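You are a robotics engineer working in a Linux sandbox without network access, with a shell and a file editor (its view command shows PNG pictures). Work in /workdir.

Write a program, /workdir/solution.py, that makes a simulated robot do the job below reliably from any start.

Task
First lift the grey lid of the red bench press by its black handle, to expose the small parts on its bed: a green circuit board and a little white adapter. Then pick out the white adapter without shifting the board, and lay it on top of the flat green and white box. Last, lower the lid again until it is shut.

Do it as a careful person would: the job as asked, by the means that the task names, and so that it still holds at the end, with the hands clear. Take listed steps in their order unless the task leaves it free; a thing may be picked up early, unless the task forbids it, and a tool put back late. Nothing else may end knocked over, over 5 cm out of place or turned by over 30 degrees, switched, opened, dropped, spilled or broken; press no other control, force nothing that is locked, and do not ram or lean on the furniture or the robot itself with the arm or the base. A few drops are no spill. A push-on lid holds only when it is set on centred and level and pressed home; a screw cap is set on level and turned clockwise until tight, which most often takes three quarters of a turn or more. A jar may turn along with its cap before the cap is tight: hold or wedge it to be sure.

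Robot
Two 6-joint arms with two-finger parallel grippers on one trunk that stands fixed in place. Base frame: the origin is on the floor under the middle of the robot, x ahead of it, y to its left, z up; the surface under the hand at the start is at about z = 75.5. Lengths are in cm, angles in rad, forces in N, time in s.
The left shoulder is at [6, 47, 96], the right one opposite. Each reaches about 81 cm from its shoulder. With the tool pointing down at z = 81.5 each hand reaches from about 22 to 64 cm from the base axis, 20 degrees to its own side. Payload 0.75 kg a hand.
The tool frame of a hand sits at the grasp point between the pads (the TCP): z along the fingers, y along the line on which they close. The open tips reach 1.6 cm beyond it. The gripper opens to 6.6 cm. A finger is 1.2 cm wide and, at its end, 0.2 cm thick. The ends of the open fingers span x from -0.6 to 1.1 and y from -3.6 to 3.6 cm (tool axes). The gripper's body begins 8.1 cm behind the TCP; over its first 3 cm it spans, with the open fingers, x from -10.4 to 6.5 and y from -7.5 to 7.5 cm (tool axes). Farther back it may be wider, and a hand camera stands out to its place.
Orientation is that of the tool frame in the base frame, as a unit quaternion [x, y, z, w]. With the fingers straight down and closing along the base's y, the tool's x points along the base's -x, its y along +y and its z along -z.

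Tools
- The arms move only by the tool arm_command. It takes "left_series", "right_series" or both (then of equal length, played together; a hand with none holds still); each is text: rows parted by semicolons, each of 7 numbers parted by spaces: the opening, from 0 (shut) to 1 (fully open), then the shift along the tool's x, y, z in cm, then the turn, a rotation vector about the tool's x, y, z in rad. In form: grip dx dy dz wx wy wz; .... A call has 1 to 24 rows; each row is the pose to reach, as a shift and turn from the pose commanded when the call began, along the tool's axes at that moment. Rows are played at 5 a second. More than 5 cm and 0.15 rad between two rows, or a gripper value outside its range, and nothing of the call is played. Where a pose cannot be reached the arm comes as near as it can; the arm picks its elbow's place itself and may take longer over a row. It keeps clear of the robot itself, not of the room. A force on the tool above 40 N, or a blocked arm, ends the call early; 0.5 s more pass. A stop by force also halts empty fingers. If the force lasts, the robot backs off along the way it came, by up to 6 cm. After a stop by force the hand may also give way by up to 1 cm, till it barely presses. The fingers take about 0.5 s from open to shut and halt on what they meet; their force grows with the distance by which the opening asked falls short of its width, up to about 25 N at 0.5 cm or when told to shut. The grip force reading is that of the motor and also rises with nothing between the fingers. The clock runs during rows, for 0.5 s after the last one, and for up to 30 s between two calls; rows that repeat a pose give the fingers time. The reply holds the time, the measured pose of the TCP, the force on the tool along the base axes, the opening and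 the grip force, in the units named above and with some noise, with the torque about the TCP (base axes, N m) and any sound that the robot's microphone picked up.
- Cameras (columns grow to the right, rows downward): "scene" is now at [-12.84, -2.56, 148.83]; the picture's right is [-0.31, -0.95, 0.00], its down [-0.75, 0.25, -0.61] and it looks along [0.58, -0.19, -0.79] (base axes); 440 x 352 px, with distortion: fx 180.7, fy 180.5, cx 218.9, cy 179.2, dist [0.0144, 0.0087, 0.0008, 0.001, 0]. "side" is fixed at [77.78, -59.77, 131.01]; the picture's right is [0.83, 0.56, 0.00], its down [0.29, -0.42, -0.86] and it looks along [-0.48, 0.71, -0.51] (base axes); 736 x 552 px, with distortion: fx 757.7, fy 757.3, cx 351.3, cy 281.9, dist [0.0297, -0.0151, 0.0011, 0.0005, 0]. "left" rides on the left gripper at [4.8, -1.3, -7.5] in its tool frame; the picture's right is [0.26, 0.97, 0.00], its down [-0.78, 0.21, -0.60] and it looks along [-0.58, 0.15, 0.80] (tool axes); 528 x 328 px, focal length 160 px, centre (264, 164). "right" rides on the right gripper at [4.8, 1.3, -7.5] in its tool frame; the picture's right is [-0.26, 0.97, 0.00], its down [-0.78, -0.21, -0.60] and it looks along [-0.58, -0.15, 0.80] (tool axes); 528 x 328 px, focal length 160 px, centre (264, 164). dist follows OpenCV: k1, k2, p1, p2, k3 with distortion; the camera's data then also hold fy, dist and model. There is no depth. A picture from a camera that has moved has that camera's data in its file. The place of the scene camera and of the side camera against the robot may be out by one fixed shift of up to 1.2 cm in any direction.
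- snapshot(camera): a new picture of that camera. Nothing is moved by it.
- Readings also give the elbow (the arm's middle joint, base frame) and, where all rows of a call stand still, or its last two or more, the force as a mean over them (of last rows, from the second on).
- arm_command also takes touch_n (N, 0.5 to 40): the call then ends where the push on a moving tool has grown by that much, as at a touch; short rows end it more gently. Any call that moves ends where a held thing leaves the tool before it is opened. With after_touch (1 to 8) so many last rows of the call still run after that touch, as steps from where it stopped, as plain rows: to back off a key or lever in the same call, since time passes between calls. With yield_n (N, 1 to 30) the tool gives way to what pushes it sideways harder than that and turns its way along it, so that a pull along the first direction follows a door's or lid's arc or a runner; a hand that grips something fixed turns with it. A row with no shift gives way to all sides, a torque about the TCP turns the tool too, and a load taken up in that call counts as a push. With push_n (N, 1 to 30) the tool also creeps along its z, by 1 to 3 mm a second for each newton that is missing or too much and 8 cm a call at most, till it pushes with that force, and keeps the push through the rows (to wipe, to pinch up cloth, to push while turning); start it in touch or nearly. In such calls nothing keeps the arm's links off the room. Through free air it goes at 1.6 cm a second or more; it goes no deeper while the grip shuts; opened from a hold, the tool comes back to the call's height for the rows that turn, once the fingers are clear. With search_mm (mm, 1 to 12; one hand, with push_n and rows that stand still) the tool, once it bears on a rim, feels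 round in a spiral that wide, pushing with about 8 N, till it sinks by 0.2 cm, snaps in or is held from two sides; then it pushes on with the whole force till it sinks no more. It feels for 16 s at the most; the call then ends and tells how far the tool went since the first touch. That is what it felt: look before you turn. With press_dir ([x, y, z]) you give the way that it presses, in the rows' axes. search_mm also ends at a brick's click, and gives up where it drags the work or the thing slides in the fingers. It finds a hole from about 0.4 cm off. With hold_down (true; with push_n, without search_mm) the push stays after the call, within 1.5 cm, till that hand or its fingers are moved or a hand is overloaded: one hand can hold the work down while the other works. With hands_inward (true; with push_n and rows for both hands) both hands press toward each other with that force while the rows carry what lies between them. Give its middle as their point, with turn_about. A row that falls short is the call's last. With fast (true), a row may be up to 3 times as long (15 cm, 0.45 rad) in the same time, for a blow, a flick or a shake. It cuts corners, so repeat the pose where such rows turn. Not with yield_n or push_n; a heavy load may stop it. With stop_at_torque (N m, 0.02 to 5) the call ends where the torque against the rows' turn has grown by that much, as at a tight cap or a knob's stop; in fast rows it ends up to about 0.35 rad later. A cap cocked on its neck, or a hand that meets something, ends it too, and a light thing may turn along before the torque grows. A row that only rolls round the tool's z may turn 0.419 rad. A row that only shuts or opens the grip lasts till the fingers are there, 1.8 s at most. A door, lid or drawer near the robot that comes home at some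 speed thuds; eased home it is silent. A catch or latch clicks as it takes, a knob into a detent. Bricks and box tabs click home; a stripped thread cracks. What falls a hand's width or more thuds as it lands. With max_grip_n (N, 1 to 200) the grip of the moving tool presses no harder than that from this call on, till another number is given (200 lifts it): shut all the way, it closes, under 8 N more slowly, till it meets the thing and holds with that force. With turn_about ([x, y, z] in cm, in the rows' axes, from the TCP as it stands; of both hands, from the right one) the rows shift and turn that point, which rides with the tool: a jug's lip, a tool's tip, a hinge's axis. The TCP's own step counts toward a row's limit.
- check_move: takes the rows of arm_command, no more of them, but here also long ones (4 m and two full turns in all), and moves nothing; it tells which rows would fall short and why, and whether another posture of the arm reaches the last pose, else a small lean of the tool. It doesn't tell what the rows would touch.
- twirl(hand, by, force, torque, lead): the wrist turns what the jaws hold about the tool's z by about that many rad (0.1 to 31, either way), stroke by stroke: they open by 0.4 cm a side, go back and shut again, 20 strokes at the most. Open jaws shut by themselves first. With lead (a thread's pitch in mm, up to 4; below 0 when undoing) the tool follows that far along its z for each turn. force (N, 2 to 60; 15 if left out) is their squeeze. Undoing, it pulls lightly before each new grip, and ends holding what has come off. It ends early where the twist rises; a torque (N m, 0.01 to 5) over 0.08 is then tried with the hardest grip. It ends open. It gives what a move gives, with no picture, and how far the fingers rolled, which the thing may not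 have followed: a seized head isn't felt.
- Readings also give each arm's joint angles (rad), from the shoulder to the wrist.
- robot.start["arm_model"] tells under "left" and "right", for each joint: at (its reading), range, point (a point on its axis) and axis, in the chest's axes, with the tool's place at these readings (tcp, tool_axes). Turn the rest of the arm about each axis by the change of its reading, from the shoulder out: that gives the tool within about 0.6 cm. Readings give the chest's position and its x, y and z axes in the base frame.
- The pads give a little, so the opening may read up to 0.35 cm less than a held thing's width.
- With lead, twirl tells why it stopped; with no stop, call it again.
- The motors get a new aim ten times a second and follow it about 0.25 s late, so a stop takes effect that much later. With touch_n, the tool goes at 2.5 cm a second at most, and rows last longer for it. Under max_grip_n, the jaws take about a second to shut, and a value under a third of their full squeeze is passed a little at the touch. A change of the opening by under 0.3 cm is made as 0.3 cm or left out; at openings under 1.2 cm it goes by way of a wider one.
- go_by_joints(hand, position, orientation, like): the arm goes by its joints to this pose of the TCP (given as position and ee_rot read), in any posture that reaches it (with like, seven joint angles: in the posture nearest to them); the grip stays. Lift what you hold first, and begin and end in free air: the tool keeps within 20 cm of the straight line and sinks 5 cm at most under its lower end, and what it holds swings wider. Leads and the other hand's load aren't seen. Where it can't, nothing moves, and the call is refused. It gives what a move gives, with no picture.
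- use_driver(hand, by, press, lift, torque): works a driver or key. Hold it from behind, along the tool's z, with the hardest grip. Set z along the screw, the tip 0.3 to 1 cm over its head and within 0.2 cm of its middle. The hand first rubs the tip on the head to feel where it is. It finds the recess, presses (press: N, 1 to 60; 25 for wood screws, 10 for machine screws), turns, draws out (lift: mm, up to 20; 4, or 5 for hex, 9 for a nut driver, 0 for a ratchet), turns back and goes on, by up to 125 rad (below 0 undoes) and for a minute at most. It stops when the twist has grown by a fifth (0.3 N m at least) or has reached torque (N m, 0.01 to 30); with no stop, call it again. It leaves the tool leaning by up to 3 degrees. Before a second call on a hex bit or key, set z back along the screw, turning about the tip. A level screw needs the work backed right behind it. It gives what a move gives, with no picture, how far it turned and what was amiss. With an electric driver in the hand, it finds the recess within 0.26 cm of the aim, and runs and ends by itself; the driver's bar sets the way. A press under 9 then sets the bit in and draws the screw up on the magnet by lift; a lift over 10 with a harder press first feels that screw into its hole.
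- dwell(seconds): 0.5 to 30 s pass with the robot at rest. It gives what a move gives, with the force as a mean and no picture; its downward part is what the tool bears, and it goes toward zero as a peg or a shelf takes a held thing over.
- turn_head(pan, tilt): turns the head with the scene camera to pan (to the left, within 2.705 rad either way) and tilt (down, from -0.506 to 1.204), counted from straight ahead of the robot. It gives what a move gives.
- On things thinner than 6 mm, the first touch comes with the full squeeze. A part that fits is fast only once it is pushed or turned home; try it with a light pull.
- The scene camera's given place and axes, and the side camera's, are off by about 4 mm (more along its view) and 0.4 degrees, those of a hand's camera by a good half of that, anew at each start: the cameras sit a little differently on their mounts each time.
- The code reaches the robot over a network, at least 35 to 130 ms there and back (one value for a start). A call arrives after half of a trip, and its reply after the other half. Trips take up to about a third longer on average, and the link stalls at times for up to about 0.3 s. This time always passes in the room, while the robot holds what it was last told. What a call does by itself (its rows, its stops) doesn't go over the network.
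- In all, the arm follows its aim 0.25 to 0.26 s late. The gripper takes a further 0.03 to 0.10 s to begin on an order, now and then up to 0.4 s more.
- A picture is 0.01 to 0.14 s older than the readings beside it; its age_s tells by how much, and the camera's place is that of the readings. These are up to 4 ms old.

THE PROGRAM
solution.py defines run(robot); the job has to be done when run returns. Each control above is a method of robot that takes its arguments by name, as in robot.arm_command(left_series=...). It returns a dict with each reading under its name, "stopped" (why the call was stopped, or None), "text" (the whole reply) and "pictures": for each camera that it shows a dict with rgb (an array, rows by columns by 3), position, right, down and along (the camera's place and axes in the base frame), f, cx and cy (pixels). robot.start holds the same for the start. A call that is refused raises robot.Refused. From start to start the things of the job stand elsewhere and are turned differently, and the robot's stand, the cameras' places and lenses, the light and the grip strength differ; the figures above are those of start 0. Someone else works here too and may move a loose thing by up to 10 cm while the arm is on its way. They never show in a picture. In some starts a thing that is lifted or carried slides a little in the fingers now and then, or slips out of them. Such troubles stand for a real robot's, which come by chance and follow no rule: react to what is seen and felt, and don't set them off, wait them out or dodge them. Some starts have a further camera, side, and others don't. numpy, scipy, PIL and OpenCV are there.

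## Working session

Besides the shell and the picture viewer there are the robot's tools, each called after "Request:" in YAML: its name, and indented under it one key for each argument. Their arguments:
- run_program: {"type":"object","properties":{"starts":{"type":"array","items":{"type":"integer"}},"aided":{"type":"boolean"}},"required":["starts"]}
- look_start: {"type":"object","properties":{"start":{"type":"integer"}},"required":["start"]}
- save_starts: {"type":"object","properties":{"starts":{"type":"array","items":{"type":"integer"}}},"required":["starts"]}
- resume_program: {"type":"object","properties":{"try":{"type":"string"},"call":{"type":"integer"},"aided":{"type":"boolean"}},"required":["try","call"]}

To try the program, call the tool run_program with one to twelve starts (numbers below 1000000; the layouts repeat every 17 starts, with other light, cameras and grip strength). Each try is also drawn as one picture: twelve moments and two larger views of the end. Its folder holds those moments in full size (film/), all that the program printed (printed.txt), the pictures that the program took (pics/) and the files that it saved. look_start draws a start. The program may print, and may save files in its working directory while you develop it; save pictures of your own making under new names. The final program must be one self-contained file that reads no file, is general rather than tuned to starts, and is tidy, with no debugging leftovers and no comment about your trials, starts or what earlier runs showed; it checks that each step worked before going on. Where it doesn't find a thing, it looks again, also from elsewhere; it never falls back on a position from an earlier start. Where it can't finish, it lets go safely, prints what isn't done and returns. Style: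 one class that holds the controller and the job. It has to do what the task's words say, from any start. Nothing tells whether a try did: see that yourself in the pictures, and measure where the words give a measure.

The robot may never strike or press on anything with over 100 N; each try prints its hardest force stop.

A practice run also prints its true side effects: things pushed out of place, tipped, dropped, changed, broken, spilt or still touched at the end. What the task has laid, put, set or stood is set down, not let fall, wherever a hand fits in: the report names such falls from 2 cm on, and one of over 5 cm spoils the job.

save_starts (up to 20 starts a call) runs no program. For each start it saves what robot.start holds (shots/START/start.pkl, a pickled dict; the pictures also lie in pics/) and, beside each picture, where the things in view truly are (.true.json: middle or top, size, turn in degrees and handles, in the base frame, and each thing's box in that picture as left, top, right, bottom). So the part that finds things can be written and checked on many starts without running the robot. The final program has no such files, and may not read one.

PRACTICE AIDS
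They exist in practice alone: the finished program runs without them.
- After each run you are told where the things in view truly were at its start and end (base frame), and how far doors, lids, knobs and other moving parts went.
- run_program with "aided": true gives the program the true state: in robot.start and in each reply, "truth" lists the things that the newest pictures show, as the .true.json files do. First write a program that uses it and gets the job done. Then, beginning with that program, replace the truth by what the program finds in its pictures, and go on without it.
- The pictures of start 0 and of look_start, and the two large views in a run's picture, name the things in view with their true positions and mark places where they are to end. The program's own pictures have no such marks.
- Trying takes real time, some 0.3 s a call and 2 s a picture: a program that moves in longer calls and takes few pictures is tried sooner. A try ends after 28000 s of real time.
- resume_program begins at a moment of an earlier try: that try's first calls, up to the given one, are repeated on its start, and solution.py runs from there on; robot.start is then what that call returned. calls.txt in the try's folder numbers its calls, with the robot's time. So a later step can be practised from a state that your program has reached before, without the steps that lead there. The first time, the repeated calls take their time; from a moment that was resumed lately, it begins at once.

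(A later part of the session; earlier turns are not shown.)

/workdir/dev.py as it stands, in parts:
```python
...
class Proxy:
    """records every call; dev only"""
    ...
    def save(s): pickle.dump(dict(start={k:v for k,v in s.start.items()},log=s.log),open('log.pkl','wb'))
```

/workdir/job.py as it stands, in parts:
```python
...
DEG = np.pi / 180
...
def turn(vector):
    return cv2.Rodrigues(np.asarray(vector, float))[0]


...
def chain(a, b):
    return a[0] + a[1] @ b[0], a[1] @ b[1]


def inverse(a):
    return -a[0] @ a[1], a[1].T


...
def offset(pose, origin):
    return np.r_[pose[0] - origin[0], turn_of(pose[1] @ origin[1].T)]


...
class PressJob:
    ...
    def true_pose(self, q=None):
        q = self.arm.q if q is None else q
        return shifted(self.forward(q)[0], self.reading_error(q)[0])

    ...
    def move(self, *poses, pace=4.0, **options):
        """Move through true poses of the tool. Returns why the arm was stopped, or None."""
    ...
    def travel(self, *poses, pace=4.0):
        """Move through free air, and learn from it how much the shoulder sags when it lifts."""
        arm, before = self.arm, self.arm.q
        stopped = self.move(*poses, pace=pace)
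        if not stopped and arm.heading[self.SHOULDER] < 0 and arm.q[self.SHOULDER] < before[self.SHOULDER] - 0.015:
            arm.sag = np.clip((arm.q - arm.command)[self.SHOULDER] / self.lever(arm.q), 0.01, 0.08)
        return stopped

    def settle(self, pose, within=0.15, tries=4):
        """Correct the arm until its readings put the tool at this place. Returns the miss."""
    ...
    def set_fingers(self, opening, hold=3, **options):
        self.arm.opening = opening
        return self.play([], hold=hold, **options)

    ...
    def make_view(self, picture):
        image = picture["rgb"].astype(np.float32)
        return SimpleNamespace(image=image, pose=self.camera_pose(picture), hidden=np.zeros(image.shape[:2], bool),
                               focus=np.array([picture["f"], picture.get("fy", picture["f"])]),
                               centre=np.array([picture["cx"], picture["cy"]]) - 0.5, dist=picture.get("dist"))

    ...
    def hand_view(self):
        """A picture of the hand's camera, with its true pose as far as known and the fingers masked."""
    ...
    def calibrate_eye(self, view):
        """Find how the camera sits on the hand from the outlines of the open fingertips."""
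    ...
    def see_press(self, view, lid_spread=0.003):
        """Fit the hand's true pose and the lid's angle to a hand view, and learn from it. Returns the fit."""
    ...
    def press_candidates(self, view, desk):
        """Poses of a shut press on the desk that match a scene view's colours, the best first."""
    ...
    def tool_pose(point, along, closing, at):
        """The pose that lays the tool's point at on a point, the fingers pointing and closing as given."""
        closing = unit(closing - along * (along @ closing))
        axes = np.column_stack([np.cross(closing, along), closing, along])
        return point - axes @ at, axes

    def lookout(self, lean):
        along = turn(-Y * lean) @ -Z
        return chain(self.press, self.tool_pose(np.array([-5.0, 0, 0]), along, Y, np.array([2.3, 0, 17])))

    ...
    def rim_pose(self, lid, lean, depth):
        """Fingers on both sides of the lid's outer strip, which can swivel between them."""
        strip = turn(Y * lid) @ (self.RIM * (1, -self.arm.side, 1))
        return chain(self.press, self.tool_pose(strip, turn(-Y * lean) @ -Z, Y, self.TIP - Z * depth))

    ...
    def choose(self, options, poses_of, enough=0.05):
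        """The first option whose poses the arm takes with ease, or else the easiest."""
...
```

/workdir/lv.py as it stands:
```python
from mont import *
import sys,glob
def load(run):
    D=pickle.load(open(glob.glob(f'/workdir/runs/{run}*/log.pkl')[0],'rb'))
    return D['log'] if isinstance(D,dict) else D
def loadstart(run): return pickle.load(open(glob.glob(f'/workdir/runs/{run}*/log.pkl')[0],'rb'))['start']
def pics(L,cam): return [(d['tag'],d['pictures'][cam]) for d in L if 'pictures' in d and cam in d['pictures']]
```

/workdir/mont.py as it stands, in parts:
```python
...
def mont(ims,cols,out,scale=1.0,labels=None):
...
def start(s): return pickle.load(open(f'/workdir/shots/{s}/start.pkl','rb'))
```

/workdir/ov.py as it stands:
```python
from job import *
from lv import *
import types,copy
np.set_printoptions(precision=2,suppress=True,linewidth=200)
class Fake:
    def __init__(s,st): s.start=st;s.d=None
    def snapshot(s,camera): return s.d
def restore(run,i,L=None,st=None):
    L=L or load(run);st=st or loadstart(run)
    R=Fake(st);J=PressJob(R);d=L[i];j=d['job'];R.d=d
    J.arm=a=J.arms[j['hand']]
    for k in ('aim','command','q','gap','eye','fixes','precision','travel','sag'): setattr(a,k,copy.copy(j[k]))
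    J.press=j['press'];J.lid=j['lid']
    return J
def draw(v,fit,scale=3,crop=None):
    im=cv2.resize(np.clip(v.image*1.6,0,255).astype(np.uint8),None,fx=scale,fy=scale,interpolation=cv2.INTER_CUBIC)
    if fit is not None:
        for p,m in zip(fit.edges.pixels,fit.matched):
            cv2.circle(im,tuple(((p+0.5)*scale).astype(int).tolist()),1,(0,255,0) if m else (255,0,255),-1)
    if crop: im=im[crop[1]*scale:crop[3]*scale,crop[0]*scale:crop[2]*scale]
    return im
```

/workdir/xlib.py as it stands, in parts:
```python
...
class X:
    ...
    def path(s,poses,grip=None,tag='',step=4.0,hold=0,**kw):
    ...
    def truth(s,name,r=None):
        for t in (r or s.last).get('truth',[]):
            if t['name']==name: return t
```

```bash
cd /workdir; python - <<'E'
from ov import *
ims=[];lab=[]
for run in ('007_start4','007_start7'):
    L=load(run);st=loadstart(run)
    for i,d in enumerate(L):
        if d['call']=='snapshot' and d['tag'] in('shut','held','caged','top','sweep'):
            J=restore(run,i,L,st);J.lid=d['truth']['press lid']['now']*DEG;v=J.hand_view();J.last_fit=None;f=J.see_press(v,0.002)
            tool=chain(inverse(J.press),chain(v.pose,inverse(J.arm.eye)));sw=turn(Y*J.lid)
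            bar=(sw@(J.BAR-1.5*Y)-tool[0])@tool[1];z=tool[1][:,2]
            print(run,d['tag'],'ok' if f else 'no',round(J.lid/DEG,1),'bar in tool',bar,'lean %.1f tilt %.1f'%(np.arctan2(z[0],-z[2])/DEG,np.arcsin(z[1])/DEG),'closing',tool[1][:,1],'gap',J.arm.gap)
            if d['tag'] in('caged','top') or (d['tag']=='sweep' and lab[-1].endswith('top')): ims.append(draw(v,J.last_fit,3,(170,40,370,230)));lab.append(run+d['tag'])
    for i,d in enumerate(L[:36]):
        if d['call']!='snapshot' and i>9: print(i,len(d['kw'].get('right_series','').split(';')),np.array(d['right_position']),np.array(d['right_wrist_force']),d['right_finger_gap'],np.array(d['right_joint angles'])[[0,1,3,4,5,6]],(np.array(d['right_joint angles'])[[0,1,3,4,5,6]]-d['job']['command'])*100,(d['stopped'] or '')[:20])
mont(ims,3,'v/a.png',1,lab)
E
```

```text
007_start4 shut ok -1.0 bar in tool [ 0.63 -0.1   0.29] lean 29.8 tilt 28.3 closing [-0.87  0.01 -0.49] gap 0.99
007_start4 held ok 67.1 bar in tool [ 0.61 -0.17 -0.11] lean 29.2 tilt 28.2 closing [-0.87 -0.   -0.49] gap 0.99
007_start4 caged ok 67.4 bar in tool [ 0.15  0.12 -0.11] lean 28.4 tilt 27.9 closing [-0.88 -0.01 -0.48] gap 1.4
007_start4 top ok 77.2 bar in tool [ 0.22  0.07 -0.06] lean 27.9 tilt 28.0 closing [-0.88 -0.02 -0.47] gap 1.3
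007_start4 sweep ok 77.3 bar in tool [ 0.24  0.17 -0.05] lean 28.9 tilt 27.5 closing [-0.87 -0.02 -0.49] gap 1.49
007_start4 sweep ok 77.0 bar in tool [ 0.27  0.26 -0.16] lean 29.5 tilt 27.6 closing [-0.86 -0.03 -0.51] gap 1.64
007_start4 sweep no 75.6 bar in tool [ 0.27  0.89 -0.74] lean 31.6 tilt 27.7 closing [-0.85 -0.   -0.53] gap 1.67
007_start4 sweep no 74.2 bar in tool [ 0.3   1.55 -1.23] lean 34.0 tilt 28.0 closing [-0.83  0.01 -0.56] gap 1.67
10 3 [ 55.21 -14.52  83.09] [-12.6  -5.1   5.1] 0.99 [ 0.5   0.65  1.54  0.67  0.39 -1.82] [ 0.25 -0.61  0.55 -0.16  0.67  0.4 ] 
12 10 [ 63.83 -14.59  88.13] [-29.9 -12.7  -0.8] 0.99 [ 0.43  0.83  1.    0.41  0.75 -1.57] [ 0.59 -0.73  1.4   1.04  0.28 -0.84] 
14 3 [ 63.9  -14.65  88.02] [-22.8  -9.1   0.1] 1.33 [ 0.43  0.84  1.    0.41  0.75 -1.57] [ 0.59 -0.43  0.9   0.54  0.28 -0.84] 
15 1 [ 63.9  -14.65  88.03] [-31.1 -11.1  -1.8] 1.33 [ 0.43  0.84  0.98  0.41  0.77 -1.57] [ 1.24  0.07  0.78  0.7   1.11 -0.58] 
16 1 [ 63.97 -14.69  88.05] [-34.   -9.   -3.2] 1.36 [ 0.43  0.84  0.98  0.4   0.77 -1.57] [2.02 0.47 1.16 0.2  0.86 0.61] 
17 1 [ 64.19 -14.89  88.05] [-34.6  -9.5  -6.3] 1.4 [ 0.42  0.85  0.95  0.4   0.79 -1.57] [ 2.34  1.47  0.27 -0.17  1.66  0.58] 
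18 1 [ 64.26 -14.98  88.  ] [ 27.6  17.6 -11.2] 1.4 [ 0.42  0.85  0.96  0.41  0.78 -1.58] [ 2.22  7.21 -1.53  0.42  2.38 -0.21] 
20 6 [ 65.73 -15.01  87.91] [21.2  7.1  6.9] 1.3 [ 0.41  0.93  0.82  0.39  0.85 -1.56] [ 3.05 -5.92 12.66  1.5  -3.75 -1.39] stopped in row 6 (ri
22 2 [ 65.9  -15.01  87.93] [ 7.9  0.6 12.8] 1.49 [ 0.41  0.92  0.83  0.38  0.84 -1.56] [ 0.3 -0.4  0.5 -1.6  2.9 -0.5] 
24 2 [ 66.16 -14.97  87.97] [ 3.2 -1.8 16.1] 1.64 [ 0.41  0.92  0.84  0.37  0.81 -1.57] [ 0.5 -0.5  1.6 -2.3  4.1 -0.7] 
26 2 [ 66.64 -14.72  88.02] [-17.   -7.5   5.1] 1.67 [ 0.41  0.92  0.84  0.37  0.77 -1.56] [ 0.8 -0.4  2.1 -1.9  3.7 -0.3] 
28 2 [ 67.17 -14.45  88.07] [-14.7  -5.8   5.4] 1.67 [ 0.42  0.93  0.85  0.38  0.72 -1.57] [ 1.2  0.2  2.2 -1.6  3.5 -1.4] 
30 2 [ 66.17 -14.57  88.18] [-29.6 -13.3  -0.4] 1.4 [ 0.42  0.89  0.91  0.39  0.71 -1.58] [ 1.98 17.08 -9.28  1.17 -3.52  1.26] stopped in row 2 (ri
31 13 [ 61.51 -13.26  85.78] [-25.7 -10.6  -2.9] 3.38 [ 0.51  0.84  1.03  0.18  0.76 -1.02] [ -26.19   38.21  -35.03   72.51  -18.13 -198.84] stopped in row 5 (ri
33 10 [ 61.11 -14.87  85.8 ] [-21.7 -11.1  -1. ] 3.35 [ 0.53  0.8   1.08  0.01  0.76 -0.55] [  -0.68   21.1   -13.69   51.42   -3.19 -129.26] stopped in row 5 (ri
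35 8 [ 63.51 -18.51  87.51] [-9.8 -5.  -1.7] 3.25 [ 0.55  0.79  1.09 -0.4   0.76  0.58] [  4.25   6.89  -0.73   8.58  -1.33 -14.33] stopped in row 8 (ri
007_start7 shut ok -1.1 bar in tool [ 0.56 -0.06  0.39] lean 14.5 tilt 23.0 closing [-0.97 -0.   -0.25] gap 1.0
007_start7 held ok 68.5 bar in tool [ 0.67 -0.16  0.3 ] lean 14.6 tilt 23.0 closing [-0.97 -0.   -0.25] gap 1.0
007_start7 caged ok 70.5 bar in tool [ 0.1  -0.04  0.48] lean 14.7 tilt 22.7 closing [-0.97  0.01 -0.25] gap 1.25
007_start7 top ok 96.6 bar in tool [ 0.12 -0.15  0.79] lean 14.3 tilt 22.6 closing [-0.97 -0.   -0.25] gap 1.2
007_start7 sweep ok 98.3 bar in tool [0.2  0.   0.93] lean 15.1 tilt 22.8 closing [-0.97 -0.   -0.26] gap 1.35
007_start7 sweep ok 98.6 bar in tool [ 0.21 -0.04  0.93] lean 14.9 tilt 22.7 closing [-0.97 -0.   -0.26] gap 1.27
007_start7 sweep ok 98.3 bar in tool [0.22 0.04 0.93] lean 15.5 tilt 22.7 closing [-0.96 -0.   -0.27] gap 1.4
007_start7 sweep ok 98.0 bar in tool [0.2 0.2 1. ] lean 16.1 tilt 22.9 closing [-0.96  0.   -0.28] gap 1.65
10 3 [ 45.69 -10.53  83.43] [-12.   -9.5   3.3] 3.0 [ 0.68  0.56  1.61  0.34  0.58 -1.16] [-0.61 -1.    0.93 -0.29  0.98 -0.24] 
11 1 [ 45.64 -10.16  83.54] [-12.6 -12.5   0.9] 3.0 [ 0.68  0.56  1.6   0.33  0.58 -1.15] [-0.36 -0.8   0.85 -0.63 -0.42  0.59] 
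12 3 [ 45.51 -10.09  83.45] [-13.3 -10.4   1.8] 1.0 [ 0.68  0.56  1.6   0.34  0.58 -1.16] [-0.16 -0.5   0.55 -0.33  0.18  0.09] 
14 10 [54.09 -9.89 88.85] [-21.8 -11.5  -1.5] 1.0 [ 0.58  0.71  1.13  0.29  0.92 -1.15] [ 0.84 -0.29  0.27  0.02  0.65  1.25] 
16 3 [53.98 -9.82 88.78] [-3.2 -1.4 -0.5] 1.27 [ 0.58  0.71  1.13  0.29  0.92 -1.16] [ 1.04 -0.29  0.27  0.22  0.65  0.75] 
17 1 [54.11 -9.97 88.8 ] [-19.5  -9.5  -1.2] 1.27 [ 0.58  0.71  1.13  0.29  0.92 -1.16] [ 1.66 -0.29  0.73  0.46  0.56  0.32] 
18 1 [ 54.59 -10.34  88.83] [-4.4  0.5  1.9] 1.27 [ 0.57  0.72  1.12  0.29  0.92 -1.16] [ 1.43  0.21 -0.04  0.48  1.    0.06] 
19 1 [ 54.72 -10.39  88.85] [-11.1  -2.8  -1.2] 1.25 [ 0.57  0.72  1.12  0.29  0.92 -1.17] [ 1.2   0.21  0.21  0.36 -0.04 -0.28] 
20 1 [ 54.66 -10.43  88.78] [-2.3  0.3  0. ] 1.25 [ 0.57  0.72  1.12  0.29  0.92 -1.15] [ 0.58  0.21  0.54  0.18 -0.74  0.29] 
22 8 [ 58.23 -10.62  87.89] [-22.1 -12.9  -0.9] 1.2 [ 0.53  0.86  0.89  0.29  1.03 -1.18] [ 0.14 -0.28  0.14  0.12  0.38  0.3 ] 
24 2 [ 58.56 -10.61  87.91] [-28.  -18.4   6.5] 1.35 [ 0.53  0.86  0.88  0.28  1.02 -1.18] [ 0.14  0.02 -0.36 -0.18  4.18  0.1 ] 
26 2 [ 58.54 -10.63  87.89] [4.1 1.4 3.6] 1.27 [ 0.53  0.86  0.88  0.28  1.02 -1.18] [ 0.04  0.02 -0.36 -0.18  8.38 -0.1 ] stopped in row 2 (ri
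28 2 [ 58.61 -10.61  87.91] [ 2.  -2.1 11.7] 1.4 [ 0.53  0.86  0.89  0.28  1.01 -1.18] [ 0.1 -0.2  0.5 -0.4  3.3 -0.2] 
30 2 [ 58.7  -10.59  87.95] [ 2.3 -3.4 18.5] 1.65 [ 0.53  0.85  0.9   0.28  0.99 -1.18] [ 0.1 -0.7  1.6 -0.4  5.7 -0.3] 
32 3 [ 58.48 -11.09  89.39] [-18.9 -12.7   2.5] 1.32 [ 0.53  0.81  0.93  0.28  0.99 -1.18] [ 1.19 11.56 -1.1   1.05 -8.78 -1.19] stopped in row 3 (ri
33 13 [41.25 -9.09 93.83] [11.6 14.3 -3.6] 3.33 [ 1.01  0.41  1.52 -0.61  0.99  1.32] [ 0.33  4.36 -0.72 -0.43 -1.01  0.96] 
35 4 [ 53.28 -16.48  93.31] [-14.3 -12.   -0.5] 3.33 [ 0.68  0.52  1.32 -0.38  0.96  0.87] [ 0.54  0.2   0.76 -0.69  0.34  0.69] 
```

View /workdir/v/a.png

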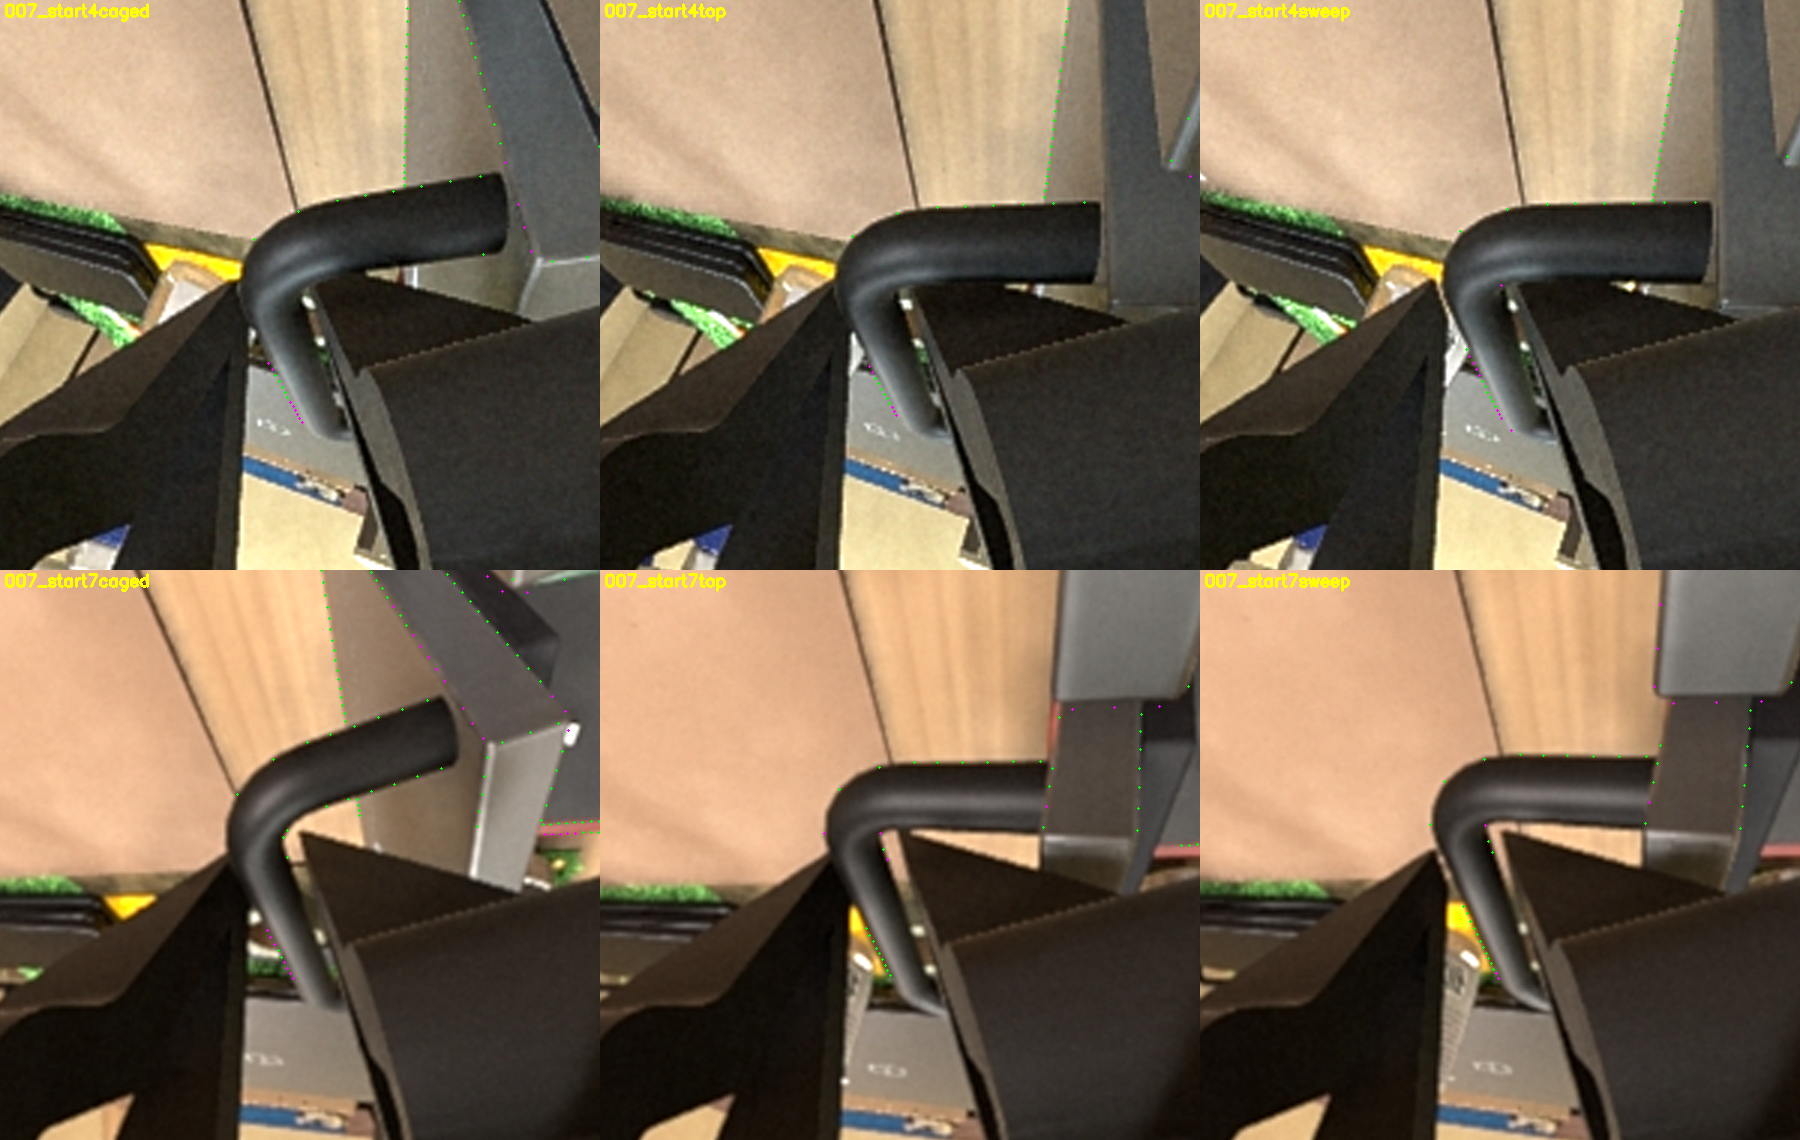

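```bash
cd /workdir
cat > solution.py <<'E'
import sys
sys.path.insert(0,'/workdir')
from job import *
from dev import Proxy
np.set_printoptions(precision=2,suppress=True,linewidth=150)
def run(robot):
    R=Proxy(robot);J=PressJob(R);R.job=J
    try: work(R,J)
    finally: R.save()
def work(R,J):
    flip=R.truth['battery box']['middle'][1]>-24.3 or R.truth['battery box']['middle'][0]<26
    J.arm=J.arms['left'];J.travel(J.tool_pose(np.array([30,32,106.]),-Z,Y,np.zeros(3)))
    J.arm=arm=J.arms['right']
    c=J.press_candidates(J.make_view(R.start['pictures']['scene']),75.5)[0];J.press=c[1],turn(Z*c[2])
    def look(tag,spread=0.003):
        R.tag_=tag;v=J.hand_view();b=J.true_pose();J.last_fit=None;f=J.see_press(v,spread);d=offset(J.true_pose(),b)
        F=[d for d in R.log if 'right_wrist_force' in d][-1];t=R.truth['press lid']['now']
        tool=chain(inverse(J.press),J.true_pose());bar=(turn(Y*t*DEG)@(J.BAR-1*Y)-tool[0])@tool[1]
        print(tag,'ok' if f else 'FAIL',J.last_fit and round(J.last_fit.quality,2),d[:3],'lid %.1f'%(J.lid/DEG),t,'gap',J.arm.gap,'F %.0f'%np.linalg.norm(F['right_wrist_force']),'el %.2f'%arm.q[2],'bar',bar,F['stopped'] and 'STOP' or '');J.lid=t*DEG;return t
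    J.travel(J.lookout(17*DEG));print(J.calibrate_eye(J.hand_view()),flip);look('first')
    def H(lid,depth,shift=0):
        lean,tilt=8*DEG,(28 if flip else 20)*DEG
        forward=turn(-Y*lean);along=forward@(0,np.sin(tilt),-np.cos(tilt))
        return chain(J.press,J.tool_pose(turn(Y*lid*DEG)@J.BAR-Y+shift*forward@X,along,(1 if flip else -1)*forward@X,J.TIP-Z*depth))
    arm.opening=3.0
    J.travel(H(0,-8));look('pre9')
    J.travel(H(0,-2.2));J.settle(H(0,-2.2));look('pre3')
    J.move(H(0,0.9),pace=1.5);J.settle(H(0,0.9))
    J.set_fingers(0,max_grip_n=10);look('shut')
    J.move(*[H(t,0.9) for t in range(7,71,7)],pace=1.2);J.lid=68*DEG;look('held',0.08)
    J.move(*[H(t,0.9) for t in range(77,101,7)],pace=1.2);J.lid=96*DEG;look('top',0.08)
    J.set_fingers(2.4,hold=6);t=look('opened',0.05)
    for d in (0.5,0,-0.5,-1,-1.5,-3):
        J.move(H(98,d),pace=0.4,hold=3);look('lift',0.06)
    J.travel(H(98,-7));J.lid=110*DEG
    arm.opening=3.3
    J.travel(J.lookout(35*DEG));look('open',0.1)
    th=J.lid
    if th<1: return
    lean=J.choose(np.arange(30,51,5)*DEG,lambda l:[J.rim_pose(t,l,0.7) for t in (th,0)],0.15);print(lean/DEG)
    P=lambda t,d=0.7:J.rim_pose(t,lean,d)
    J.travel(P(th,-6));look('rim6',0.02)
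    J.travel(P(th,-1.8));print(J.settle(P(th,-1.8)));look('rim2',0.02)
    print(J.settle(P(th,-1.8),0.1));print(J.move(P(th),pace=0.8));print('  miss',offset(P(th),J.true_pose())[:3]);look('rim0',0.02)
    J.set_fingers(0,max_grip_n=10);look('pinched',0.02)
    if not flip:
        for t in (94,92,90,88,86,84):
            J.move(P(t*DEG),pace=1);J.settle(P(t*DEG));J.lid=t*DEG;a=look('tip',0.05)
            J.set_fingers(3.0);R.dwell(seconds=3);b=look('  free',0.05)
            if b<60: return
            J.move(P(b*DEG),pace=1);J.settle(P(b*DEG));J.set_fingers(0);th=b*DEG
    for a,b,pace in ((th/DEG,60,1.5),(60,15,1.5),(15,1,0.5)):
        print(J.move(*[P(t*DEG) for t in np.linspace(a,b,7)[1:]],pace=pace));print('  miss',offset(P(b*DEG),J.true_pose())[:3]);J.lid=b*DEG;look('down',0.05)
    J.set_fingers(3.2);look('let go',0.03)
    J.move(P(0,-3),pace=1);J.travel(J.lookout(17*DEG));look('end',0.03)
    print([(i,d['heard']) for i,d in enumerate(R.log) if d.get('heard')])
E
python -c "
import json
for s in (6,12,15):
    t=json.load(open(f'shots/{s}/pics/'+[f for f in __import__('os').listdir(f'shots/{s}/pics') if 'scene.true' in f][0]))
    t=t if isinstance(t,list) else t.get('things',t)
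    print(s,[x for x in t if x['name']=='battery box'])
"
```

```text
6 [{'name': 'battery box', 'centre': [23.3, -17.8, 76.4], 'size': [7.5, 11.0, 1.8], 'yaw': -5.0, 'tilt': 0, 'foot_top_z': [75.5, 77.3], 'box': [209, 181, 235, 199]}]
12 [{'name': 'battery box', 'centre': [26.6, -24.6, 76.4], 'size': [7.5, 11.0, 1.8], 'yaw': -79.0, 'tilt': 0, 'foot_top_z': [75.5, 77.3], 'box': [219, 206, 244, 229]}]
15 [{'name': 'battery box', 'centre': [34.9, -9.2, 76.4], 'size': [7.5, 11.0, 1.8], 'yaw': 28.0, 'tilt': 0, 'foot_top_z': [75.5, 77.3], 'box': [216, 162, 246, 186]}]
```

Request:
run_program:
  starts: [12,15]
  aided: true

```text
start 12: the program crashed; ended at 0 s after 0 calls; force stops 0; side effects: none; picture: runs/008_start12/film.png
truly, at the start (base frame, cm): press lid middle [48.9, -13.5, 79.2], turned to -0.7 degrees (shut 0.0, open 110.0); battery box middle [26.6, -24.6, 76.4], turned -79.0 degrees; glue tin middle [47.5, 1.5, 76.9], turned -90.0 degrees; steel screw dish middle [47.7, 10.0, 76.8], turned 90.0 degrees; bonding press middle [48.3, -13.5, 77.7], turned -90.0 degrees; green circuit board middle [48.4, -17.5, 77.6], turned 90.0 degrees; blue glue brush middle [45.5, 23.2, 76.3], turned 92.0 degrees; tape roll middle [61.2, 4.5, 77.0], turned 90.0 degrees; spray head middle [70.1, 4.6, 88.4], turned 128.0 degrees; small black battery middle [61.7, 10.0, 76.2], turned 82.0 degrees; spray trigger middle [71.5, 2.8, 95.2], turned to -0.0 degrees (shut 0.0, open 22.0); glass cleaner bottle middle [69.0, 6.0, 85.6], turned 128.0 degrees; wireless charging pad middle [48.0, -30.0, 77.0], turned -90.0 degrees; steel tweezers middle [47.3, 36.0, 76.3], turned 86.0 degrees; tweezer arm middle [47.6, 34.9, 76.3], turned to -0.0 degrees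 (shut 0.0, open 4.0); battery tester middle [47.0, -45.0, 78.2], turned -90.0 degrees
truly, at the end (base frame, cm): press lid middle [48.9, -13.5, 79.2], turned to -0.7 degrees (shut 0.0, open 110.0); battery box middle [26.6, -24.6, 76.4], turned -79.0 degrees; glue tin middle [47.5, 1.5, 76.9], turned -90.0 degrees; steel screw dish middle [47.7, 10.0, 76.8], turned 90.0 degrees; bonding press middle [48.3, -13.5, 77.7], turned -90.0 degrees; green circuit board middle [48.4, -17.5, 77.6], turned 90.0 degrees; blue glue brush middle [45.5, 23.2, 76.3], turned 92.0 degrees; tape roll middle [61.2, 4.5, 77.0], turned 90.0 degrees; spray head middle [70.1, 4.6, 88.4], turned 128.0 degrees; small black battery middle [61.7, 10.0, 76.2], turned 82.0 degrees; spray trigger middle [71.5, 2.8, 95.2], turned to -0.0 degrees (shut 0.0, open 22.0); glass cleaner bottle middle [69.0, 6.0, 85.6], turned 128.0 degrees; wireless charging pad middle [48.0, -30.0, 77.0], turned -90.0 degrees; steel tweezers middle [47.3, 36.0, 76.3], turned 86.0 degrees; tweezer arm middle [47.6, 34.9, 76.3], turned to -0.0 degrees (shut 0.0, open 4.0); battery tester middle [47.0, -45.0, 78.2], turned -90.0 degrees
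truly, parts that move: press lid turns from 0 (shut) to 110 (open) degrees: -0.7 at the start, -0.7 to -0.7 on the way, -0.7 at the end; spray trigger turns from 0 (shut) to 22 (open) degrees: -0 at the start, -0 to -0 on the way, -0 at the end; tweezer arm turns from 0 (shut) to 4 (open) degrees: -0 at the start, -0 to -0 on the way, -0 at the end
Traceback (most recent call last):
  File "solution.py", line 8, in run
    try: work(R,J)
         ~~~~^^^^^
  File "solution.py", line 11, in work
    flip=R.truth['battery box']['middle'][1]>-24.3 or R.truth['battery box']['middle'][0]<26
         ~~~~~~~~~~~~~~~~~~~~~~^^^^^^^^^^
KeyError: 'middle'

start 15: the program crashed; ended at 0 s after 0 calls; force stops 0; side effects: none; picture: runs/008_start15/film.png
truly, at the start (base frame, cm): press lid middle [48.9, -13.5, 79.2], turned to -0.7 degrees (shut 0.0, open 110.0); battery box middle [34.9, -9.2, 76.4], turned 28.0 degrees; steel screw dish middle [47.7, 10.0, 76.8], turned 90.0 degrees; glue tin middle [47.5, 1.5, 76.9], turned -90.0 degrees; wireless charging pad middle [48.0, -30.0, 77.0], turned -90.0 degrees; green circuit board middle [48.4, -17.5, 77.6], turned 90.0 degrees; blue glue brush middle [45.5, 23.2, 76.3], turned 92.0 degrees; test button middle [45.0, -41.0, 77.5], slid to -0.0 (shut 0.0, open 0.2); bonding press middle [48.3, -13.5, 77.7], turned -90.0 degrees; spray head middle [70.1, 4.6, 88.4], turned 128.0 degrees; battery tester middle [47.0, -45.0, 78.2], turned -90.0 degrees; tape roll middle [61.2, 4.5, 77.0], turned 90.0 degrees; small black battery middle [61.7, 10.0, 76.2], turned 82.0 degrees; spray trigger middle [71.5, 2.8, 95.2], turned to -0.0 degrees (shut 0.0, open 22.0); steel tweezers middle [47.3, 36.0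, 76.3], turned 86.0 degrees; glass cleaner bottle middle [69.0, 6.0, 85.6], turned 128.0 degrees
truly, at the end (base frame, cm): press lid middle [48.9, -13.5, 79.2], turned to -0.7 degrees (shut 0.0, open 110.0); battery box middle [34.9, -9.2, 76.4], turned 28.0 degrees; steel screw dish middle [47.7, 10.0, 76.8], turned 90.0 degrees; glue tin middle [47.5, 1.5, 76.9], turned -90.0 degrees; wireless charging pad middle [48.0, -30.0, 77.0], turned -90.0 degrees; green circuit board middle [48.4, -17.5, 77.6], turned 90.0 degrees; blue glue brush middle [45.5, 23.2, 76.3], turned 92.0 degrees; test button middle [45.0, -41.0, 77.5], slid to -0.0 (shut 0.0, open 0.2); bonding press middle [48.3, -13.5, 77.7], turned -90.0 degrees; spray head middle [70.1, 4.6, 88.4], turned 128.0 degrees; battery tester middle [47.0, -45.0, 78.2], turned -90.0 degrees; tape roll middle [61.2, 4.5, 77.0], turned 90.0 degrees; small black battery middle [61.7, 10.0, 76.2], turned 82.0 degrees; spray trigger middle [71.5, 2.8, 95.2], turned to -0.0 degrees (shut 0.0, open 22.0); steel tweezers middle [47.3, 36.0, 76.3], turned 86.0 degrees; glass cleaner bottle middle [69.0, 6.0, 85.6], turned 128.0 degrees
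truly, parts that move: press lid turns from 0 (shut) to 110 (open) degrees: -0.7 at the start, -0.7 to -0.7 on the way, -0.7 at the end; test button slides from 0 (shut) to 2 (open) mm: -0 at the start, -0 to -0 on the way, -0 at the end; spray trigger turns from 0 (shut) to 22 (open) degrees: -0 at the start, -0 to -0 on the way, -0 at the end
Traceback (most recent call last):
  File "solution.py", line 8, in run
    try: work(R,J)
         ~~~~^^^^^
  File "solution.py", line 11, in work
    flip=R.truth['battery box']['middle'][1]>-24.3 or R.truth['battery box']['middle'][0]<26
         ~~~~~~~~~~~~~~~~~~~~~~^^^^^^^^^^
KeyError: 'middle'
```

```bash
cd /workdir; sed -i "s/flip=R.truth.*/flip=R.truth['battery box']['centre'][0]>30/" solution.py; grep -n "flip=" solution.py
```

```text
11:    flip=R.truth['battery box']['centre'][0]>30
```

Request:
run_program:
  starts: [12,15]
  aided: true

```text
start 12: the program ran to its end; ended at 106 s after 87 calls; force stops 0; side effects: none; picture: runs/009_start12/film.png
truly, at the start (base frame, cm): press lid middle [48.9, -13.5, 79.2], turned to -0.7 degrees (shut 0.0, open 110.0); battery box middle [26.6, -24.6, 76.4], turned -79.0 degrees; glue tin middle [47.5, 1.5, 76.9], turned -90.0 degrees; steel screw dish middle [47.7, 10.0, 76.8], turned 90.0 degrees; bonding press middle [48.3, -13.5, 77.7], turned -90.0 degrees; green circuit board middle [48.4, -17.5, 77.6], turned 90.0 degrees; blue glue brush middle [45.5, 23.2, 76.3], turned 92.0 degrees; tape roll middle [61.2, 4.5, 77.0], turned 90.0 degrees; spray head middle [70.1, 4.6, 88.4], turned 128.0 degrees; small black battery middle [61.7, 10.0, 76.2], turned 82.0 degrees; spray trigger middle [71.5, 2.8, 95.2], turned to -0.0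 degrees (shut 0.0, open 22.0); glass cleaner bottle middle [69.0, 6.0, 85.6], turned 128.0 degrees; wireless charging pad middle [48.0, -30.0, 77.0], turned -90.0 degrees; steel tweezers middle [47.3, 36.0, 76.3], turned 86.0 degrees; tweezer arm middle [47.6, 34.9, 76.3], turned to -0.0 degrees (shut 0.0, open 4.0); battery tester middle [47.0, -45.0, 78.2], turned -90.0 degrees
truly, at the end (base frame, cm): press lid middle [48.9, -13.5, 79.2], turned to -0.7 degrees (shut 0.0, open 110.0); battery box middle [26.6, -24.6, 76.4], turned -79.0 degrees; green circuit board middle [48.4, -17.5, 77.6], turned 90.0 degrees; bonding press middle [48.3, -13.5, 77.7], turned -90.0 degrees; wireless charging pad middle [48.0, -30.0, 77.0], turned -90.0 degrees; screen warming plate middle [65.0, -41.0, 79.8], turned -90.0 degrees; wireless charging pad cord middle [74.6, -27.4, 76.7]; glue tin middle [47.5, 1.5, 76.9], turned -90.0 degrees; battery tester middle [47.0, -45.0, 78.2], turned -90.0 degrees; heat switch middle [57.2, -47.6, 79.0], turned to -12.0 degrees (shut -12.0, open 12.0); flat brown carton middle [75.9, -9.9, 75.7], turned 90.0 degrees; tape roll middle [61.2, 4.5, 77.0], turned 90.0 degrees; spray trigger middle [71.5, 2.8, 95.2], turned to -0.0 degrees (shut 0.0, open 22.0); glass cleaner bottle middle [69.0, 6.0, 85.6], turned 128.0 degrees; spray head middle [70.1, 4.6, 88.4], turned 128.0 degrees; steel screw dish middle [47.7, 10.0, 76.8], turned 90.0 degrees
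truly, parts that move: press lid turns from 0 (shut) to 110 (open) degrees: -0.7 at the start, -1.1 to 110 on the way, -0.7 at the end; spray trigger turns from 0 (shut) to 22 (open) degrees: -0 at the start, -0 to -0 on the way, -0 at the end; tweezer arm turns from 0 (shut) to 4 (open) degrees: -0 at the start, -0 to -0 on the way, -0 at the end; test button slides from 0 (shut) to 2 (open) mm: -0 at the start, -0 to -0 on the way, -0 at the end; heat switch turns from -12 (shut) to 12 (open) degrees: -12 at the start, -12 to -12 on the way, -12 at the end
 
pre3 ok 0.88 [ 0.05 -0.06 -0.01] lid -0.7 -0.7 gap 2.99 F 15 el 1.67 bar [0.33 0.21 3.78] 
shut ok 0.88 [ 0.03  0.02 -0.01] lid -0.7 -1.1 gap 0.99 F 19 el 1.64 bar [ 0.61 -0.04  0.65] 
held ok 0.89 [-0.02 -0.09  0.12] lid 67.8 68.0 gap 1.01 F 26 el 1.18 bar [ 0.7  -0.16  0.65] 
top ok 0.76 [0.03 0.07 0.07] lid 97.7 97.9 gap 0.99 F 28 el 0.88 bar [ 0.64 -0.18  0.47] 
opened ok 0.74 [-0.   -0.01 -0.01] lid 96.4 96.6 gap 2.37 F 8 el 0.88 bar [0.6  0.11 0.4 ] 
lift ok 0.82 [-0.01  0.01 -0.  ] lid 98.5 99.2 gap 2.37 F 34 el 0.89 bar [ 0.37 -0.18  1.3 ] 
lift ok 0.89 [-0.    0.01 -0.  ] lid 100.8 101.4 gap 2.37 F 31 el 0.89 bar [ 0.39 -0.37  2.  ] 
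lift ok 0.89 [-0.  0. -0.] lid 101.0 101.5 gap 2.37 F 25 el 0.90 bar [ 0.32 -0.45  2.21] 
lift ok 0.7 [-0.  0. -0.] lid 104.9 105.6 gap 2.34 F 32 el 0.90 bar [ 0.53 -0.77  3.37] 
lift ok 0.77 [-0.01 -0.   -0.01] lid 106.9 107.6 gap 2.34 F 31 el 0.90 bar [ 0.56 -0.95  4.05] 
lift ok 0.79 [-0.   -0.01 -0.  ] lid 109.5 110.0 gap 2.39 F 31 el 0.91 bar [ 0.71 -1.4   5.78] 
open ok 0.79 [-0.02  0.05  0.15] lid 109.9 110.0 gap 3.3 F 18 el 1.72 bar [-10.05  -0.87  18.52] 
29.999999999999996
rim6 ok 0.56 [0.01 0.05 0.03] lid 109.1 110.0 gap 3.3 F 18 el 1.51 bar [-2.08  6.22 10.53] 
0.05769175374894943
rim2 ok 0.56 [0.09 0.02 0.04] lid 110.0 110.0 gap 3.3 F 19 el 1.48 bar [-1.76  6.54  6.23] 
0.07082916888774629
None
  miss [ 0.04 -0.08 -0.04]
rim0 FAIL None [0. 0. 0.] lid 110.0 110.0 gap 3.3 F 16 el 1.45 bar [-1.91  6.37  3.85] 
pinched ok 0.59 [-0.02  0.02  0.06] lid 110.0 110.0 gap 2.39 F 15 el 1.45 bar [-1.71  6.51  3.84] 
tip ok 0.69 [-0.04  0.02 -0.08] lid 93.0 93.7 gap 2.39 F 22 el 1.55 bar [-2.53  6.5   3.08] 
  free FAIL 0.43 [0. 0. 0.] lid 93.7 110.0 gap 2.99 F 15 el 1.55 bar [-3.76  6.39  5.55] 
tip ok 0.68 [ 0.    0.01 -0.03] lid 91.3 92.0 gap 2.39 F 24 el 1.57 bar [-2.58  6.47  2.98] 
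  free FAIL 0.43 [0. 0. 0.] lid 92.0 110.0 gap 2.99 F 9 el 1.57 bar [-3.77  6.49  5.74] 
tip ok 0.65 [-0.01 -0.   -0.04] lid 88.5 89.2 gap 2.39 F 22 el 1.58 bar [-2.67  6.47  2.81] 
  free ok 0.64 [-0. -0.  0.] lid 88.3 89.1 gap 2.99 F 11 el 1.58 bar [-2.66  6.42  3.01] 
tip ok 0.66 [-0.01  0.   -0.  ] lid 87.7 88.4 gap 2.39 F 16 el 1.59 bar [-2.76  6.46  2.95] 
  free ok 0.63 [-0.   -0.01  0.  ] lid 87.6 88.3 gap 2.99 F 12 el 1.60 bar [-2.87  6.43  3.02] 
tip ok 0.68 [-0.01 -0.   -0.  ] lid 85.4 85.9 gap 2.42 F 20 el 1.62 bar [-2.86  6.44  2.77] 
  free FAIL 0.18 [0. 0. 0.] lid 85.9 -0.7 gap 3.02 F 14 el 1.63 bar [9.33 6.42 1.39]

start 15: the program ran to its end; ended at 65 s after 55 calls; force stops 0; side effects: none; picture: runs/009_start15/film.png
truly, at the start (base frame, cm): press lid middle [48.9, -13.5, 79.2], turned to -0.7 degrees (shut 0.0, open 110.0); battery box middle [34.9, -9.2, 76.4], turned 28.0 degrees; steel screw dish middle [47.7, 10.0, 76.8], turned 90.0 degrees; glue tin middle [47.5, 1.5, 76.9], turned -90.0 degrees; wireless charging pad middle [48.0, -30.0, 77.0], turned -90.0 degrees; green circuit board middle [48.4, -17.5, 77.6], turned 90.0 degrees; blue glue brush middle [45.5, 23.2, 76.3], turned 92.0 degrees; test button middle [45.0, -41.0, 77.5], slid to -0.0 (shut 0.0, open 0.2); bonding press middle [48.3, -13.5, 77.7], turned -90.0 degrees; spray head middle [70.1, 4.6, 88.4], turned 128.0 degrees; battery tester middle [47.0, -45.0, 78.2], turned -90.0 degrees; tape roll middle [61.2, 4.5, 77.0], turned 90.0 degrees; small black battery middle [61.7, 10.0, 76.2], turned 82.0 degrees; spray trigger middle [71.5, 2.8, 95.2], turned to -0.0 degrees (shut 0.0, open 22.0); steel tweezers middle [47.3, 36.0, 76.3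], turned 86.0 degrees; glass cleaner bottle middle [69.0, 6.0, 85.6], turned 128.0 degrees
truly, at the end (base frame, cm): press lid middle [49.0, -13.5, 79.2], turned to -0.7 degrees (shut 0.0, open 110.0); battery box middle [34.9, -9.2, 76.4], turned 28.0 degrees; green circuit board middle [48.4, -17.5, 77.6], turned 90.0 degrees; bonding press middle [48.3, -13.5, 77.7], turned -90.0 degrees; glue tin middle [47.5, 1.5, 76.9], turned -90.0 degrees; wireless charging pad middle [48.0, -30.0, 77.0], turned -90.0 degrees; spray head middle [70.1, 4.6, 88.4], turned 128.0 degrees; spray trigger middle [71.5, 2.8, 95.2], turned to -0.0 degrees (shut 0.0, open 22.0); tape roll middle [61.2, 4.5, 77.0], turned 90.0 degrees; steel screw dish middle [47.7, 10.0, 76.8], turned 90.0 degrees; glass cleaner bottle middle [69.0, 6.0, 85.6], turned 128.0 degrees; test button middle [45.0, -41.0, 77.5], slid to -0.0 (shut 0.0, open 0.2); steel tweezers middle [47.3, 36.0, 76.3], turned 86.0 degrees; small black battery middle [61.7, 10.0, 76.2], turned 82.0 degrees; blue glue brush middle [45.5, 23.2, 76.3], turned 92.0 degrees; tweezer arm middle [47.6, 34.9, 76.3], turned to -0.0 degrees (shut 0.0, open 4.0)
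truly, parts that move: press lid turns from 0 (shut) to 110 (open) degrees: -0.7 at the start, -1.5 to 110 on the way, -0.7 at the end; test button slides from 0 (shut) to 2 (open) mm: -0 at the start, -0 to -0 on the way, -0 at the end; spray trigger turns from 0 (shut) to 22 (open) degrees: -0 at the start, -0 to -0 on the way, -0 at the end; tweezer arm turns from 0 (shut) to 4 (open) degrees: -0 at the start, -0 to -0 on the way, -0 at the end; heat switch turns from -12 (shut) to 12 (open) degrees: -12 at the start, -12 to -12 on the way, -12 at the end
True True
first ok 0.88 [-0.17 -1.32 -0.28] lid -0.7 -0.7 gap 6.61 F 16 el 1.36 bar [ 4.25  1.01 12.26] 
pre9 ok 0.88 [-0.05  0.2  -0.1 ] lid -0.7 -0.7 gap 2.99 F 17 el 1.80 bar [0.11 0.18 9.32] 
pre3 ok 0.86 [ 0.03  0.03 -0.  ] lid -0.8 -0.7 gap 2.99 F 13 el 1.79 bar [ 0.19 -0.11  3.77] 
shut ok 0.78 [ 0.03  0.02 -0.02] lid -0.8 -1.0 gap 0.99 F 15 el 1.75 bar [-0.01 -0.01  0.57] 
held ok 0.8 [-0.03  0.09  0.09] lid 68.3 68.4 gap 0.99 F 21 el 1.30 bar [-0.14  0.09  0.59] 
top ok 0.85 [-0.01  0.03  0.01] lid 96.9 97.4 gap 0.99 F 21 el 1.06 bar [-0.12  0.11  0.52] 
opened FAIL 0.55 [0. 0. 0.] lid 97.4 94.4 gap 2.38 F 19 el 1.05 bar [ 0.5  -0.52  0.27] 
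lift ok 0.83 [-0.01 -0.01 -0.01] lid 93.9 94.2 gap 2.38 F 26 el 1.07 bar [ 0.63 -0.35  0.59] 
lift ok 0.85 [0.   0.   0.01] lid 96.4 96.9 gap 2.38 F 26 el 1.08 bar [ 0.4  -0.04  1.43] 
lift ok 0.85 [-0.01 -0.    0.01] lid 98.9 99.3 gap 2.38 F 24 el 1.08 bar [0.33 0.18 2.13] 
lift ok 0.91 [-0.    0.   -0.01] lid 100.7 101.1 gap 2.35 F 26 el 1.09 bar [0.21 0.43 2.74] 
lift ok 0.93 [-0.01 -0.   -0.01] lid 103.9 104.8 gap 2.35 F 26 el 1.09 bar [0.01 0.78 3.68] 
lift ok 0.65 [0.01 0.   0.01] lid 104.6 110.0 gap 2.38 F 24 el 1.10 bar [-0.27  1.39  5.65] 
open ok 0.77 [0.02 0.04 0.13] lid 108.4 110.0 gap 3.28 F 17 el 1.74 bar [-10.35  -0.88  18.24] 
40.0
rim6 ok 0.66 [ 0.07  0.07 -0.01] lid 109.8 110.0 gap 3.28 F 13 el 1.73 bar [-1.38  6.45 10.72] 
0.1454719079302161
rim2 ok 0.62 [0.03 0.01 0.1 ] lid 109.9 110.0 gap 3.28 F 13 el 1.67 bar [-1.25  6.41  6.79] 
0.0832248691182504
None
  miss [-0.04 -0.13 -0.17]
rim0 ok 0.72 [0.   0.   0.03] lid 110.1 110.0 gap 3.28 F 14 el 1.62 bar [-1.21  6.41  4.21] 
pinched ok 0.7 [-0.01 -0.   -0.  ] lid 110.1 110.0 gap 2.38 F 12 el 1.62 bar [-0.99  6.51  4.14] 
None
  miss [ 0.04 -0.07 -0.24]
down ok 0.8 [-0.01 -0.04  0.  ] lid 57.9 57.6 gap 2.41 F 15 el 1.90 bar [-2.83  6.5   1.69] 
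stopped in row 6 (right hand): the held thing left the tool; the commanded pose is now the measured one
  miss [ 0.15 -0.07 -0.04]
down FAIL 0.46 [0. 0. 0.] lid 15.0 -0.7 gap 0.09 F 3 el 2.04 bar [-0.52  6.42 -0.14] STOP
None
  miss [-0.31 -0.1  -1.07]
down ok 0.65 [ 0.03 -0.04  0.05] lid -1.1 -1.5 gap 0.0 F 15 el 2.06 bar [-0.94  6.48 -0.92] 
let go ok 0.61 [ 0.01 -0.01 -0.03] lid -0.4 -0.7 gap 3.19 F 5 el 2.06 bar [-1.98  6.46 -1.47] 
end ok 0.91 [-0.01 -0.02 -0.05] lid -0.4 -0.7 gap 3.19 F 18 el 1.32 bar [ 4.17 -1.11 12.81] 
[(46, 'thud')]
```

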